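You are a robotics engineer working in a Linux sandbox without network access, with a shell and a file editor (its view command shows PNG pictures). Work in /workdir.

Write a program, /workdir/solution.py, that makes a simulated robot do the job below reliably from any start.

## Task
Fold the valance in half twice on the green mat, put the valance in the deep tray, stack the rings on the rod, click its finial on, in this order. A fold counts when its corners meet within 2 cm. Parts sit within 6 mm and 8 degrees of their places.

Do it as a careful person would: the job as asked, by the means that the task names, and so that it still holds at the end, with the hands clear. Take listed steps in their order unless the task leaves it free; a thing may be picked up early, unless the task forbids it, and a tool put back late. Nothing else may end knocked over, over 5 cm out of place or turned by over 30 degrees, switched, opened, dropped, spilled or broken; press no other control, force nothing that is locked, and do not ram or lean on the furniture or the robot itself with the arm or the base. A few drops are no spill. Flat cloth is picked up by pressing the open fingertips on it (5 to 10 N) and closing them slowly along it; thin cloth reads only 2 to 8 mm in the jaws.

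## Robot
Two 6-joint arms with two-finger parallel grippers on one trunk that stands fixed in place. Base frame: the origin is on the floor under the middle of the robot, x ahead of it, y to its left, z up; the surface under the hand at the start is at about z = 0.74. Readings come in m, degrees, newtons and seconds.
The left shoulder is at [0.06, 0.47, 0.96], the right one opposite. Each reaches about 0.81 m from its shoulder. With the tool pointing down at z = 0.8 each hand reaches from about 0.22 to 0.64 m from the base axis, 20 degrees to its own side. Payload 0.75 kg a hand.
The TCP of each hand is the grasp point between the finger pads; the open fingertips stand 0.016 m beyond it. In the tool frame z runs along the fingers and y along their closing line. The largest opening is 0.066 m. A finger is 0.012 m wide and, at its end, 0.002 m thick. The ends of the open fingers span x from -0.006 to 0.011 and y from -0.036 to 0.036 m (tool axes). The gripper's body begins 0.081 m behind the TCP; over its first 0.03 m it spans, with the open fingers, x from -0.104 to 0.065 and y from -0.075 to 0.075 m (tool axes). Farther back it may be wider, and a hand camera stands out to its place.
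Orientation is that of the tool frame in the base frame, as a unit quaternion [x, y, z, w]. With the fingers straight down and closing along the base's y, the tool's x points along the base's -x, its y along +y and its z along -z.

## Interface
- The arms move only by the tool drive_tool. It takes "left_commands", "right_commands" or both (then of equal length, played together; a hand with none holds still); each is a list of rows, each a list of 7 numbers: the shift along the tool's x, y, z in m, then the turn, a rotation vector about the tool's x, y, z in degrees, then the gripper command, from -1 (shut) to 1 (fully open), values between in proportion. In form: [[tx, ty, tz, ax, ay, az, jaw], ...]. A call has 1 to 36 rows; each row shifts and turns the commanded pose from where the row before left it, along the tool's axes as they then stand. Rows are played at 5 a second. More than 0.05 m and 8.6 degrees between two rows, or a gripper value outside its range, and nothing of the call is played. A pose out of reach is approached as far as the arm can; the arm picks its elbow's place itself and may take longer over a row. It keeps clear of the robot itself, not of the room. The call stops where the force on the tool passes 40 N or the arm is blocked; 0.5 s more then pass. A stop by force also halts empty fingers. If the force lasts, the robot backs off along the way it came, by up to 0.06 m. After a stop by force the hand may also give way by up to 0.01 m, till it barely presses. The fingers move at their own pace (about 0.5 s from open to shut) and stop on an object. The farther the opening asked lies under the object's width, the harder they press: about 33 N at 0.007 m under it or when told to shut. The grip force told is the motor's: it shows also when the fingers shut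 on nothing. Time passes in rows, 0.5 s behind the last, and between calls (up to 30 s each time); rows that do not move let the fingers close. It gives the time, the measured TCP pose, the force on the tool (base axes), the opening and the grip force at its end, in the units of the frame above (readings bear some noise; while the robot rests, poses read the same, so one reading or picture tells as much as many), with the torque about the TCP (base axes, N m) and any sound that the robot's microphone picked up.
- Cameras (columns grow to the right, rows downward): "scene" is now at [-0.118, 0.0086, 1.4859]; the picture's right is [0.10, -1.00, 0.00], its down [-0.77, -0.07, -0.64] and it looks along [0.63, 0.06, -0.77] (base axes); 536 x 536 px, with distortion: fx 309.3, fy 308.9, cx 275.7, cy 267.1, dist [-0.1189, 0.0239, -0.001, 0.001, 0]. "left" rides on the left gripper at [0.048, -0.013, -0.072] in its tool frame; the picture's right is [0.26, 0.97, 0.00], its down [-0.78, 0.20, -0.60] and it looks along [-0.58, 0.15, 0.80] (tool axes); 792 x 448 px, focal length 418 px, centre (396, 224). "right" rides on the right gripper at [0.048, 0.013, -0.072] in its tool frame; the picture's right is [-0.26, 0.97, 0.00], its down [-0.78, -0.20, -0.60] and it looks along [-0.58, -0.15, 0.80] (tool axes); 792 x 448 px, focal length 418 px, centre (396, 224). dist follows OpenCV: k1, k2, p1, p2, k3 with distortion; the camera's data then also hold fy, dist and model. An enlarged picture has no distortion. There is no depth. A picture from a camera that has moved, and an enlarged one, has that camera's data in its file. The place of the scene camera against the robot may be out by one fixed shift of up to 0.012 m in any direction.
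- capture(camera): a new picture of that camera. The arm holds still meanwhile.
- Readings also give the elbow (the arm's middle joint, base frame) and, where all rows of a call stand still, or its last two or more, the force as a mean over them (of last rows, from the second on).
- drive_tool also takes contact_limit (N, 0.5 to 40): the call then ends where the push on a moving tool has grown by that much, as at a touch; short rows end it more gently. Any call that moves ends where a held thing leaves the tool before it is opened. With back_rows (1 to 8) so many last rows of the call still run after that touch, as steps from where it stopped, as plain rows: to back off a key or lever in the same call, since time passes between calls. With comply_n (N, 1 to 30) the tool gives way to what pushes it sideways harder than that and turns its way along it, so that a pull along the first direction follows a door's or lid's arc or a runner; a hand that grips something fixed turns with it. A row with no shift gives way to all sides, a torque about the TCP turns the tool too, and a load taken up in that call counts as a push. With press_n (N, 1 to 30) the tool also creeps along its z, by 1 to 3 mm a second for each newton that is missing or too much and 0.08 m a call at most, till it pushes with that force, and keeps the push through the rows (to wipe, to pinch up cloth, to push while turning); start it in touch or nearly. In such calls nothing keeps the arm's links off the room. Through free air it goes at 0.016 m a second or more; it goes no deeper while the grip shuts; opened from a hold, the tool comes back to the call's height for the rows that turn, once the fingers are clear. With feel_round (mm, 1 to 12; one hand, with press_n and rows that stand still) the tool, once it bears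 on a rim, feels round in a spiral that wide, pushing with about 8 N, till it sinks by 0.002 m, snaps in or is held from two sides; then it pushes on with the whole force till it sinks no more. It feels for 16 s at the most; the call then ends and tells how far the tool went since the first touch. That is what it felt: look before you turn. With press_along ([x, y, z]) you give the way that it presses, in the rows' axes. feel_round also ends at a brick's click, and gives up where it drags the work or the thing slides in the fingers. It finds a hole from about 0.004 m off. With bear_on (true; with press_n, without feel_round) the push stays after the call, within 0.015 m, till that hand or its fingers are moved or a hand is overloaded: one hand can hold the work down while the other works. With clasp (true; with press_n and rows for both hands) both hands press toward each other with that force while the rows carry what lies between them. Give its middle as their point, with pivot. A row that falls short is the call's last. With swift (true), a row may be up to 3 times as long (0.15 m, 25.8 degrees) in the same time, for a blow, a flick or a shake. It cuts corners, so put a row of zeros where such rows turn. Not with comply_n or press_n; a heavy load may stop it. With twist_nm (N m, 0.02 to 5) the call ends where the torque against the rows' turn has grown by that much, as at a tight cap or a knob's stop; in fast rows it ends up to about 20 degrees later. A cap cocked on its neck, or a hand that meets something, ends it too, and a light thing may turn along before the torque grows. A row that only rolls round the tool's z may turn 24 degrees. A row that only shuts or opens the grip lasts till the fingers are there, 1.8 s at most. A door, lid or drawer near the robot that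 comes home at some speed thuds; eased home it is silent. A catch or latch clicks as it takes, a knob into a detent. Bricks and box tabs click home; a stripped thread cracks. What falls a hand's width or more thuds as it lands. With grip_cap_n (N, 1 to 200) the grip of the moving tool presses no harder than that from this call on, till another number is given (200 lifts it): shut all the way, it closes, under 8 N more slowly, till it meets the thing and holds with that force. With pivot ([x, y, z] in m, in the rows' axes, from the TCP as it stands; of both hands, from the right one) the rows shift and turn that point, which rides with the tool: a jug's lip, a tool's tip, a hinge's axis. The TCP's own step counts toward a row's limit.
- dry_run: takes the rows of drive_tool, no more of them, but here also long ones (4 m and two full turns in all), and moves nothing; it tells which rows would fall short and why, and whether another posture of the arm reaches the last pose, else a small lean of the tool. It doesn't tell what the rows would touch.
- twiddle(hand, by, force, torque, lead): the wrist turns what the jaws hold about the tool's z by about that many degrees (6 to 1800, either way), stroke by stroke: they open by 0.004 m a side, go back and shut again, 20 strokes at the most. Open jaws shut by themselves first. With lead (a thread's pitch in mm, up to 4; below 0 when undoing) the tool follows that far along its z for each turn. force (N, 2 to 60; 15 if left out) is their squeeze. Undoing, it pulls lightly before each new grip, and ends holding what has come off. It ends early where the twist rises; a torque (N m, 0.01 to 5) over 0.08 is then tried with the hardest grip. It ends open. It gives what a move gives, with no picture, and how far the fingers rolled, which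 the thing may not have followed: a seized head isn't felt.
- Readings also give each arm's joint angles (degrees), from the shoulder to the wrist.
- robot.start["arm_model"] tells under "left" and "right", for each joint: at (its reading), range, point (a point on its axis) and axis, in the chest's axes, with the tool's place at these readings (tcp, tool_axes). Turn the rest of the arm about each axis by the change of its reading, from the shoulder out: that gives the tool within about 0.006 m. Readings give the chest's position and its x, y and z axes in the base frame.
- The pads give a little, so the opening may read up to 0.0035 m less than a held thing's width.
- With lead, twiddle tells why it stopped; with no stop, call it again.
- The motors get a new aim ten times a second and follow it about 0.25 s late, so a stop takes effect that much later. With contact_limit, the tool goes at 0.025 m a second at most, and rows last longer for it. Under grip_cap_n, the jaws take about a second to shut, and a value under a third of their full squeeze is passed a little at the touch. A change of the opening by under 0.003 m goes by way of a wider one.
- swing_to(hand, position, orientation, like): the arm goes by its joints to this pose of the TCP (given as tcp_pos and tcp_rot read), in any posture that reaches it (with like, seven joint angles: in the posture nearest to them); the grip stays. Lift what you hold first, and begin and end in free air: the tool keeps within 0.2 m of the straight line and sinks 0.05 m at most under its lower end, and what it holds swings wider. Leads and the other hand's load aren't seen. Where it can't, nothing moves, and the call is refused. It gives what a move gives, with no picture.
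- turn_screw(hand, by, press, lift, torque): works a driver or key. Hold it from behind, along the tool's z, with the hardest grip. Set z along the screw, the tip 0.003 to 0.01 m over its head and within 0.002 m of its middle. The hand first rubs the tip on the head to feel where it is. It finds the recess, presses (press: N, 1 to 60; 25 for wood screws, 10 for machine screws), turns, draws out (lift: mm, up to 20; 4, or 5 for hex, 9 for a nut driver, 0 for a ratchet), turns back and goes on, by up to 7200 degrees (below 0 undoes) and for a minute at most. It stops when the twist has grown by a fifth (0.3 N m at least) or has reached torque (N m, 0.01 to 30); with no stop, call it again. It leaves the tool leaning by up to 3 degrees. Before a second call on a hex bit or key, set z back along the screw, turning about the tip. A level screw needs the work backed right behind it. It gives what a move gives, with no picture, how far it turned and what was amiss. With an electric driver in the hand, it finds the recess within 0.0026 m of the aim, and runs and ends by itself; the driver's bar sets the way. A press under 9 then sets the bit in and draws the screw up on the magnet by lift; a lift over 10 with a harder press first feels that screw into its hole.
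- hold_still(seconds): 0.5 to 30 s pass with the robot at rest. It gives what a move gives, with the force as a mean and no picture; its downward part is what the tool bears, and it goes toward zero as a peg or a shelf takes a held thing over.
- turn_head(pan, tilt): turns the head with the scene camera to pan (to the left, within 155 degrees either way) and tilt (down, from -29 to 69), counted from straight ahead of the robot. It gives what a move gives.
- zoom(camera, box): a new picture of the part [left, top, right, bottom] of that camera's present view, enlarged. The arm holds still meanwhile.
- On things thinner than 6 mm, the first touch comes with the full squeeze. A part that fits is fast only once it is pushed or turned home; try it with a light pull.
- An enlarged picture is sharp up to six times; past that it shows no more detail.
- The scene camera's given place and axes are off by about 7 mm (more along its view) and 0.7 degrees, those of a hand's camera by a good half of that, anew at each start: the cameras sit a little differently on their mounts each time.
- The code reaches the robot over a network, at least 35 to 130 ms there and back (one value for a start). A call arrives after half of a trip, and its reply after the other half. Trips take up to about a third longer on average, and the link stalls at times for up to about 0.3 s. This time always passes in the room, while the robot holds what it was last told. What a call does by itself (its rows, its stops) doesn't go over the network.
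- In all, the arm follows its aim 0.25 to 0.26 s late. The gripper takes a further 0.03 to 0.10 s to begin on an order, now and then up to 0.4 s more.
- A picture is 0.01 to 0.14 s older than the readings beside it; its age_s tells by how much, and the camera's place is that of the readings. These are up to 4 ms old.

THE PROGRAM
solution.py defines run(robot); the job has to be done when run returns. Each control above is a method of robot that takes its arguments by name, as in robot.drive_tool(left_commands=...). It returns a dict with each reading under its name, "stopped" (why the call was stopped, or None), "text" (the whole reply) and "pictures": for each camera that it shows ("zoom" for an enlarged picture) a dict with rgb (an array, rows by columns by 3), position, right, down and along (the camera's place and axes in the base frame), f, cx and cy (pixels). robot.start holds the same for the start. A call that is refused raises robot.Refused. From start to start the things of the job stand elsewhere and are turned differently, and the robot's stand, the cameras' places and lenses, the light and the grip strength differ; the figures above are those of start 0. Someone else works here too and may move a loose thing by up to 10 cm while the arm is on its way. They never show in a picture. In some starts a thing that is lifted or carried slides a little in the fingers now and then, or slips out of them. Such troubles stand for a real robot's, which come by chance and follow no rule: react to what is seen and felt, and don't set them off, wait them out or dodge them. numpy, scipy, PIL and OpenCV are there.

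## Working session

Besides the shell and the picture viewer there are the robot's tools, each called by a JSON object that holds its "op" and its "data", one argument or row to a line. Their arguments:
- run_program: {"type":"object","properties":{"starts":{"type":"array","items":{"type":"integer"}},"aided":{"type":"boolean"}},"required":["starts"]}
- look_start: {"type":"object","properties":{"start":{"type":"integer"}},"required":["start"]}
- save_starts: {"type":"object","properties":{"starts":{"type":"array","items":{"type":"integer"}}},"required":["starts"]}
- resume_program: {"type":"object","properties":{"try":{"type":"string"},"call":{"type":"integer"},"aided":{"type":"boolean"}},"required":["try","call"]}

Start 0 reads:
t: 0.0
left_tcp_pos: [0.3334, 0.3917, 1.0859]
left_tcp_rot: [0.0, 1.0, 0.002, -0.009]
left_contact_force: [0.0, 0.5, -0.7]
left_ft_torque: [0.0, -0.01, 0.0]
left_finger_gap: 0.0659
left_grasp_force: 0.1
left_joint angles: [16.0, -13.4, 0.0, 99.6, 0.1, 94.8, 15.9]
left_elbow: [0.049, 0.4728, 1.2661]
right_tcp_pos: [0.3502, 0.0125, 0.9592]
right_tcp_rot: [-0.005, 1.0, -0.01, -0.007]
right_contact_force: [-0.2, -0.5, 0.2]
right_ft_torque: [0.02, -0.03, 0.02]
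right_finger_gap: 0.0659
right_grasp_force: 0.1
right_joint angles: [58.9, 52.9, 0.0, 24.5, 0.1, 104.1, 58.4]
right_elbow: [0.2019, -0.234, 1.093]
chest position: [-0.0001, -0.0001, 0.9598]
chest axes: [[1.0, 0.0, 0.0], [0.0, 1.0, 0.0], [0.0, 0.0, 1.0]]
head pan, tilt: [5.5, 50.5]
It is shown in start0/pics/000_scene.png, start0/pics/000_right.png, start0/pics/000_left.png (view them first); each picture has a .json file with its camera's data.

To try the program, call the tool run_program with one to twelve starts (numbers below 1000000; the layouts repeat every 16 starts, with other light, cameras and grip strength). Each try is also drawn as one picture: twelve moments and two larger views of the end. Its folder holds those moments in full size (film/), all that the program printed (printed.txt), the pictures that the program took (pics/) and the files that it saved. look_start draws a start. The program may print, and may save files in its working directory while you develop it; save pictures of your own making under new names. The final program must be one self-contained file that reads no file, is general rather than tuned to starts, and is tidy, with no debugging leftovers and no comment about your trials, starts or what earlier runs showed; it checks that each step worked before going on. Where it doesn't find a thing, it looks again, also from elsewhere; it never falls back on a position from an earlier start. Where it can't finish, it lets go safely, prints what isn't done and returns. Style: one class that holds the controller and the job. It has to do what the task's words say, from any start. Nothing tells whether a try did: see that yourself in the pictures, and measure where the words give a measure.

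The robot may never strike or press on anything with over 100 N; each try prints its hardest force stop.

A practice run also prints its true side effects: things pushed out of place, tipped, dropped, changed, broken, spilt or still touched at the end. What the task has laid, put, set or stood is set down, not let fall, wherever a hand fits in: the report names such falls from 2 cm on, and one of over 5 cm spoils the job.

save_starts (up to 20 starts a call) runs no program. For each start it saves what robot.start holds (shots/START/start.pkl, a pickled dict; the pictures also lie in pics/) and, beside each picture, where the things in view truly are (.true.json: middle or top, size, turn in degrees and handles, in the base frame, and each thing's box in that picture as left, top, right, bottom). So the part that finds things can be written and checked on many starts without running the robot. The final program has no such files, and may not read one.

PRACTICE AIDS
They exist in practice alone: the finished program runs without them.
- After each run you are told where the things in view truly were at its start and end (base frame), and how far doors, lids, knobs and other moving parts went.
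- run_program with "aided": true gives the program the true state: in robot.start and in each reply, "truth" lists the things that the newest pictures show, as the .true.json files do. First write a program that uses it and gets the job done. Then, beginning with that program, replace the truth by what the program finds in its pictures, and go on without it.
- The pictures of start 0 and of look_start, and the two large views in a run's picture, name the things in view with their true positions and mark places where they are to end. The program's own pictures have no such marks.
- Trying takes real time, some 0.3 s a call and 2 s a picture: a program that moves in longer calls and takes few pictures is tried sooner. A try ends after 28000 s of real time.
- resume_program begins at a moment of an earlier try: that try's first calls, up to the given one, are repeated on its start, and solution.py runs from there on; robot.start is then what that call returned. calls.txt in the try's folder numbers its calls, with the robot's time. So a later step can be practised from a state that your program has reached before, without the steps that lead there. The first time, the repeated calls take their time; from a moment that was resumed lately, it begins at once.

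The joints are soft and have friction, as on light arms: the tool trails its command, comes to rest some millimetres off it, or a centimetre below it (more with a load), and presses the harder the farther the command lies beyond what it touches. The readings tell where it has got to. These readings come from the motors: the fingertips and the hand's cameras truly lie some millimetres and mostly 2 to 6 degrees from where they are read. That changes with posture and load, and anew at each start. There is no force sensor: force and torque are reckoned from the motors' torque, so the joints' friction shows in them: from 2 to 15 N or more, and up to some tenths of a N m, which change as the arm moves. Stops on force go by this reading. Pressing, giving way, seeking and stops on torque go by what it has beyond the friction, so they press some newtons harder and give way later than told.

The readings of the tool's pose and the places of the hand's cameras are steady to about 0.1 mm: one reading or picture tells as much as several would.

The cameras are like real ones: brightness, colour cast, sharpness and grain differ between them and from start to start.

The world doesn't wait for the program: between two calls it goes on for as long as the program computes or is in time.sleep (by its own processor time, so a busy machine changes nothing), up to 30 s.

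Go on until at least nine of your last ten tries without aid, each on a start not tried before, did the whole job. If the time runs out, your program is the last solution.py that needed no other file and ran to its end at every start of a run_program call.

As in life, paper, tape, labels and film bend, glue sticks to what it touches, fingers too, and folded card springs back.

```bash
cd /workdir; ls -laR . | head -50; cat start0/pics/*.json; nproc; free -g; python3 -V
```

```text
.:
total 16
drwxr-xr-x  4 agent agent 4096 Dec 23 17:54 .
drwxr-xr-x 22 root  root  4096 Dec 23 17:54 ..
drwxr-xr-x  2 agent agent 4096 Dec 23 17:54 pics
drwxr-xr-x  3 agent agent 4096 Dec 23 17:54 start0

./pics:
total 8
drwxr-xr-x 2 agent agent 4096 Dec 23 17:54 .
drwxr-xr-x 4 agent agent 4096 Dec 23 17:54 ..

./start0:
total 12
drwxr-xr-x 3 agent agent 4096 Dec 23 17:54 .
drwxr-xr-x 4 agent agent 4096 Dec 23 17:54 ..
drwxr-xr-x 2 agent agent 4096 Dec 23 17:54 pics

./start0/pics:
total 1268
drwxr-xr-x 2 agent agent   4096 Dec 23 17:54 .
drwxr-xr-x 3 agent agent   4096 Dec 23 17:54 ..
-rw-r--r-- 1 agent agent    198 Jan  1  1970 000_left.json
-rw-r--r-- 1 agent agent 389374 Jan  1  1970 000_left.png
-rw-r--r-- 1 agent agent    200 Jan  1  1970 000_right.json
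-rw-r--r-- 1 agent agent 441011 Jan  1  1970 000_right.png
-rw-r--r-- 1 agent agent    275 Jan  1  1970 000_scene.json
-rw-r--r-- 1 agent agent 440641 Jan  1  1970 000_scene.png
{"position": [0.2863, 0.3784, 1.1591], "right": [-0.2544, 0.9671, 0.0094], "down": [0.7872, 0.2014, 0.5829], "along": [0.5619, 0.1557, -0.8125], "f": 417.7, "cx": 396.0, "cy": 224.0, "age_s": 0.075}{"position": [0.3026, 0.0269, 1.0313], "right": [0.2477, 0.9686, -0.0222], "down": [0.7867, -0.1877, 0.5882], "along": [0.5655, -0.1631, -0.8084], "f": 417.7, "cx": 396.0, "cy": 224.0, "age_s": 0.093}{"position": [-0.118, 0.0086, 1.4859], "right": [0.0956, -0.9954, 0.0], "down": [-0.7683, -0.0738, -0.6359], "along": [0.6329, 0.0608, -0.7718], "f": 309.3, "cx": 275.7, "cy": 267.1, "fy": 308.9, "dist": [-0.1189, 0.0239, -0.001, 0.001, 0], "model": "radial", "age_s": 0.077}2
               total        used        free      shared  buff/cache   available
Mem:               3           0           3           0           0           3
Swap:              0           0           0
Python 3.13.15
```

View /workdir/start0/pics/000_scene.png

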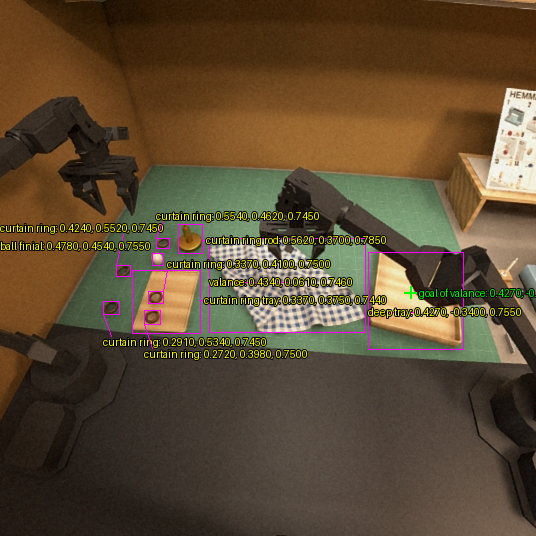

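View /workdir/start0/pics/000_right.png

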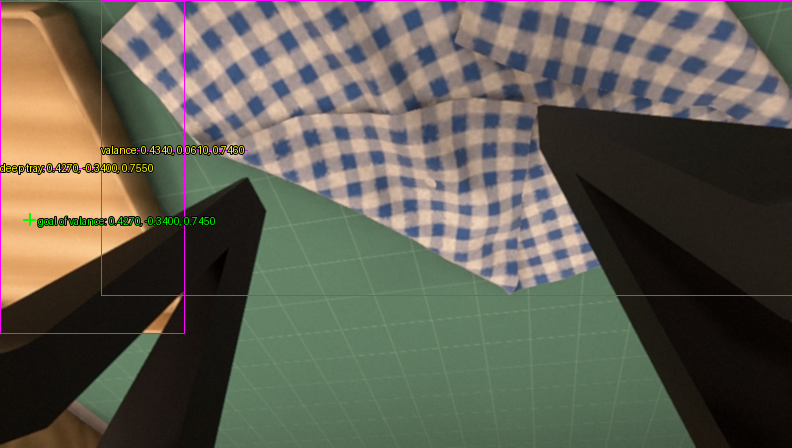

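View /workdir/start0/pics/000_left.png

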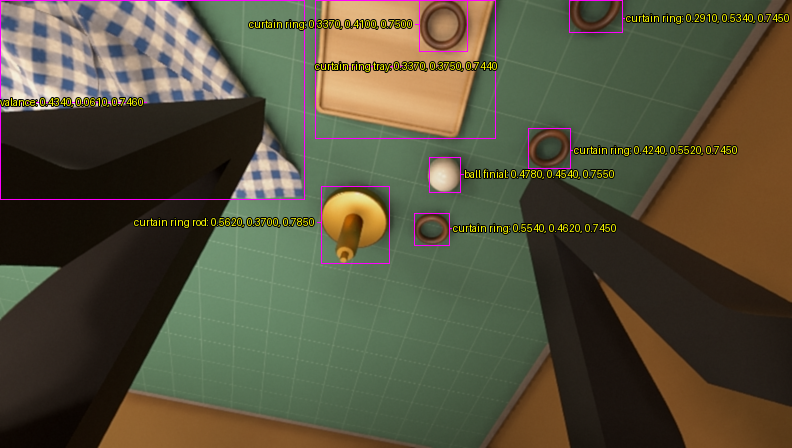

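{"op": "save_starts", "data": {
  "starts": [0,1,2,3,4,5,6,7,8,9,10,11,12,13,14,15]
}}

```text
shots/0: start.pkl, pics/000_scene.true.json, pics/000_right.true.json, pics/000_left.true.json
shots/1: start.pkl, pics/000_scene.true.json, pics/000_right.true.json, pics/000_left.true.json
shots/2: start.pkl, pics/000_scene.true.json, pics/000_right.true.json, pics/000_left.true.json
shots/3: start.pkl, pics/000_scene.true.json, pics/000_right.true.json, pics/000_left.true.json
shots/4: start.pkl, pics/000_scene.true.json, pics/000_right.true.json, pics/000_left.true.json
shots/5: start.pkl, pics/000_scene.true.json, pics/000_right.true.json, pics/000_left.true.json
shots/6: start.pkl, pics/000_scene.true.json, pics/000_right.true.json, pics/000_left.true.json
shots/7: start.pkl, pics/000_scene.true.json, pics/000_right.true.json, pics/000_left.true.json
shots/8: start.pkl, pics/000_scene.true.json, pics/000_right.true.json, pics/000_left.true.json
shots/9: start.pkl, pics/000_scene.true.json, pics/000_right.true.json, pics/000_left.true.json
shots/10: start.pkl, pics/000_scene.true.json, pics/000_right.true.json, pics/000_left.true.json
shots/11: start.pkl, pics/000_scene.true.json, pics/000_right.true.json, pics/000_left.true.json
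shots/12: start.pkl, pics/000_scene.true.json, pics/000_right.true.json, pics/000_left.true.json
shots/13: start.pkl, pics/000_scene.true.json, pics/000_right.true.json, pics/000_left.true.json
shots/14: start.pkl, pics/000_scene.true.json, pics/000_right.true.json, pics/000_left.true.json
shots/15: start.pkl, pics/000_scene.true.json, pics/000_right.true.json, pics/000_left.true.json
```

```bash
cd /workdir; ls -R shots/0; cat shots/0/pics/000_scene.true.json; echo; python3 -c "
import pickle
d=pickle.load(open('shots/0/start.pkl','rb'))
for k,v in d.items():
    if k=='pictures':
        for c,p in v.items():
            print(c,{a:(b if a!='rgb' else b.shape) for a,b in p.items()})
    else: print(k,repr(v))
"; pip list 2>/dev/null
```

```text
shots/0:
pics
start.pkl

shots/0/pics:
000_left.json
000_left.png
000_left.true.json
000_right.json
000_right.png
000_right.true.json
000_scene.json
000_scene.png
000_scene.true.json
{"time_s": 0.0, "things": [{"name": "valance", "centre": [0.434, 0.061, 0.746], "corners": [[0.263, 0.102, 0.751], [0.331, -0.185, 0.745], [0.615, 0.067, 0.745], [0.553, 0.305, 0.742]], "top_z": 0.766, "own_corners": [[0.379, 0.039, 0.742], [0.331, -0.185, 0.745], [0.425, 0.087, 0.754], [0.553, 0.305, 0.742]], "lies_open": 0.6, "box": [209, 238, 365, 332]}, {"name": "green mat", "top": [0.612, 0.069, 0.74], "size": [1.218, 0.821], "yaw": -90.0}, {"name": "order tray", "top": [0.427, -0.34, 0.745], "size": [0.23, 0.29], "yaw": -102.0}, {"name": "curtain ring rod", "centre": [0.562, 0.37, 0.785], "size": [0.08, 0.08, 0.09], "yaw": -88.0, "tilt": 0, "foot_top_z": [0.74, 0.829], "box": [178, 224, 202, 253]}, {"name": "curtain ring", "centre": [0.291, 0.534, 0.745], "size": [0.042, 0.042, 0.01], "yaw": 118.0, "tilt": 0, "foot_top_z": [0.74, 0.75], "box":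 [103, 301, 119, 314]}, {"name": "curtain ring", "centre": [0.272, 0.398, 0.75], "size": [0.042, 0.042, 0.01], "yaw": 27.0, "tilt": 0, "foot_top_z": [0.745, 0.755], "box": [144, 310, 160, 324]}, {"name": "curtain ring", "centre": [0.337, 0.41, 0.75], "size": [0.042, 0.042, 0.01], "yaw": -87.0, "tilt": 0, "foot_top_z": [0.745, 0.755], "box": [148, 291, 163, 303]}, {"name": "curtain ring", "centre": [0.424, 0.552, 0.745], "size": [0.042, 0.042, 0.01], "yaw": 167.0, "tilt": 0, "foot_top_z": [0.74, 0.75], "box": [116, 265, 130, 276]}, {"name": "curtain ring", "centre": [0.554, 0.462, 0.745], "size": [0.042, 0.042, 0.01], "yaw": -69.0, "tilt": 0, "foot_top_z": [0.74, 0.75], "box": [156, 238, 169, 248]}, {"name": "ball finial", "centre": [0.478, 0.454, 0.755], "size": [0.034, 0.034, 0.031], "yaw": -60.0, "tilt": 0, "foot_top_z": [0.74, 0.771], "box": [152, 253, 163, 265]}, {"name": "curtain ring tray", "centre": [0.337, 0.375, 0.744], "size": [0.15, 0.21, 0.009], "yaw": -87.0, "tilt": 0, "foot_top_z": [0.74, 0.749], "box": [132, 270, 200, 333]}, {"name": "deep tray", "centre": [0.427, -0.34, 0.755], "size": [0.24, 0.3, 0.03], "yaw": -102.0, "tilt": 0, "foot_top_z": [0.74, 0.77], "box": [368, 252, 463, 349]}]}
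stopped None
text 't: 0.0\nleft_tcp_pos: [0.3334, 0.3917, 1.0859]\nleft_tcp_rot: [0.0, 1.0, 0.002, -0.009]\nleft_contact_force: [0.0, 0.5, -0.7]\nleft_ft_torque: [0.0, -0.01, 0.0]\nleft_finger_gap: 0.0659\nleft_grasp_force: 0.1\nleft_joint angles: [16.0, -13.4, 0.0, 99.6, 0.1, 94.8, 15.9]\nleft_elbow: [0.049, 0.4728, 1.2661]\nright_tcp_pos: [0.3502, 0.0125, 0.9592]\nright_tcp_rot: [-0.005, 1.0, -0.01, -0.007]\nright_contact_force: [-0.2, -0.5, 0.2]\nright_ft_torque: [0.02, -0.03, 0.02]\nright_finger_gap: 0.0659\nright_grasp_force: 0.1\nright_joint angles: [58.9, 52.9, 0.0, 24.5, 0.1, 104.1, 58.4]\nright_elbow: [0.2019, -0.234, 1.093]\nchest position: [-0.0001, -0.0001, 0.9598]\nchest axes: [[1.0, 0.0, 0.0], [0.0, 1.0, 0.0], [0.0, 0.0, 1.0]]\nhead pan, tilt: [5.5, 50.5]'
t 0.0
left_tcp_pos [0.3334, 0.3917, 1.0859]
left_tcp_rot [0.0, 1.0, 0.002, -0.009]
left_contact_force [0.0, 0.5, -0.7]
left_ft_torque [0.0, -0.01, 0.0]
left_finger_gap 0.0659
left_grasp_force 0.1
left_joint angles [16.0, -13.4, 0.0, 99.6, 0.1, 94.8, 15.9]
left_elbow [0.049, 0.4728, 1.2661]
right_tcp_pos [0.3502, 0.0125, 0.9592]
right_tcp_rot [-0.005, 1.0, -0.01, -0.007]
right_contact_force [-0.2, -0.5, 0.2]
right_ft_torque [0.02, -0.03, 0.02]
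right_finger_gap 0.0659
right_grasp_force 0.1
right_joint angles [58.9, 52.9, 0.0, 24.5, 0.1, 104.1, 58.4]
right_elbow [0.2019, -0.234, 1.093]
chest position [-0.0001, -0.0001, 0.9598]
chest axes [[1.0, 0.0, 0.0], [0.0, 1.0, 0.0], [0.0, 0.0, 1.0]]
head pan, tilt [5.5, 50.5]
scene {'position': array([-0.118 ,  0.0086,  1.4859]), 'right': array([ 0.0956, -0.9954,  0.    ]), 'down': array([-0.7683, -0.0738, -0.6359]), 'along': array([ 0.6329,  0.0608, -0.7718]), 'f': 309.3, 'cx': 275.7, 'cy': 267.1, 'fy': 308.9, 'dist': array([-0.1189,  0.0239, -0.001 ,  0.001 ,  0.    ]), 'model': 'radial', 'age_s': 0.077, 'rgb': (536, 536, 3)}
right {'position': array([0.3026, 0.0269, 1.0313]), 'right': array([ 0.2477,  0.9686, -0.0222]), 'down': array([ 0.7867, -0.1877,  0.5882]), 'along': array([ 0.5655, -0.1631, -0.8084]), 'f': 417.7, 'cx': 396.0, 'cy': 224.0, 'age_s': 0.093, 'rgb': (448, 792, 3)}
left {'position': array([0.2863, 0.3784, 1.1591]), 'right': array([-0.2544,  0.9671,  0.0094]), 'down': array([0.7872, 0.2014, 0.5829]), 'along': array([ 0.5619,  0.1557, -0.8125]), 'f': 417.7, 'cx': 396.0, 'cy': 224.0, 'age_s': 0.075, 'rgb': (448, 792, 3)}
arm_model {'left': {'at': [15.95, -13.35, 0.01, 99.59, 0.08, 94.8, 15.88], 'range': [[-175.0, 175.0], [-104.0, 70.0], [0.0, 0.0], [2.0, 178.0], [-175.0, 175.0], [-105.0, 126.0], [-175.0, 175.0]], 'point': [[0.06, 0.47, -0.048], [0.06, 0.47, 0.0], [0.06, 0.47, 0.0], [0.0491, 0.4731, 0.3056], [0.241, 0.4183, 0.3188], [0.3369, 0.3909, 0.3253], [0.3351, 0.3912, 0.2206]], 'axis': [[0.0, 0.0, -1.0], [0.2748, 0.9615, 0.0], [0.0, 0.0, 0.0], [0.2748, 0.9615, 0.0], [-0.9594, 0.2742, -0.0657], [0.2749, 0.9615, -0.0015], [0.0178, -0.0036, 0.9998]], 'slides': [False, False, False, False, False, False, False], 'tcp': [0.3334, 0.3916, 0.1256], 'tool_axes':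 [[-0.9999, 0.0006, 0.017], [0.0006, 1.0, 0.0035], [-0.017, 0.0036, -0.9998]]}, 'right': {'at': [58.92, 52.91, 0.0, 24.46, 0.13, 104.05, 58.38], 'range': [[-175.0, 175.0], [-104.0, 70.0], [0.0, 0.0], [2.0, 178.0], [-175.0, 175.0], [-105.0, 126.0], [-175.0, 175.0]], 'point': [[0.06, -0.47, -0.0481], [0.06, -0.47, 0.0], [0.06, -0.47, 0.0], [0.2021, -0.2343, 0.1334], [0.3028, -0.0671, 0.1771], [0.3532, 0.0165, 0.199], [0.3516, 0.0143, 0.0943]], 'axis': [[0.0, 0.0, 1.0], [-0.8565, 0.5162, 0.0], [0.0, 0.0, 0.0], [-0.8565, 0.5162, 0.0], [0.5037, 0.8358, 0.2186], [-0.8567, 0.5158, 0.0023], [-0.0148, -0.0201, -0.9997]], 'slides': [False, False, False, False, False, False, False], 'tcp': [0.3503, 0.0124, -0.0007], 'tool_axes': [[-0.9999, -0.0091, 0.0142], [-0.0094, 0.9998, -0.02], [-0.014, -0.0201, -0.9997]]}}
```

```bash
cd /workdir; mkdir -p v; python3 -c "
import pickle, numpy as np, cv2
for g in range(4):
    ims=[]
    for s in range(4*g,4*g+4):
        d=pickle.load(open(f'shots/{s}/start.pkl','rb'))
        im=d['pictures']['scene']['rgb'][100:420,40:536]
        im=cv2.resize(im,None,fx=1.8,fy=1.8,interpolation=cv2.INTER_CUBIC)
        cv2.putText(im,str(s),(10,30),0,1,(255,255,0),2)
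        ims.append(im)
    m=np.vstack([np.hstack(ims[:2]),np.hstack(ims[2:])])
    cv2.imwrite(f'v/m{g}.png',m[...,::-1])
"
```

```text
(no output)
```

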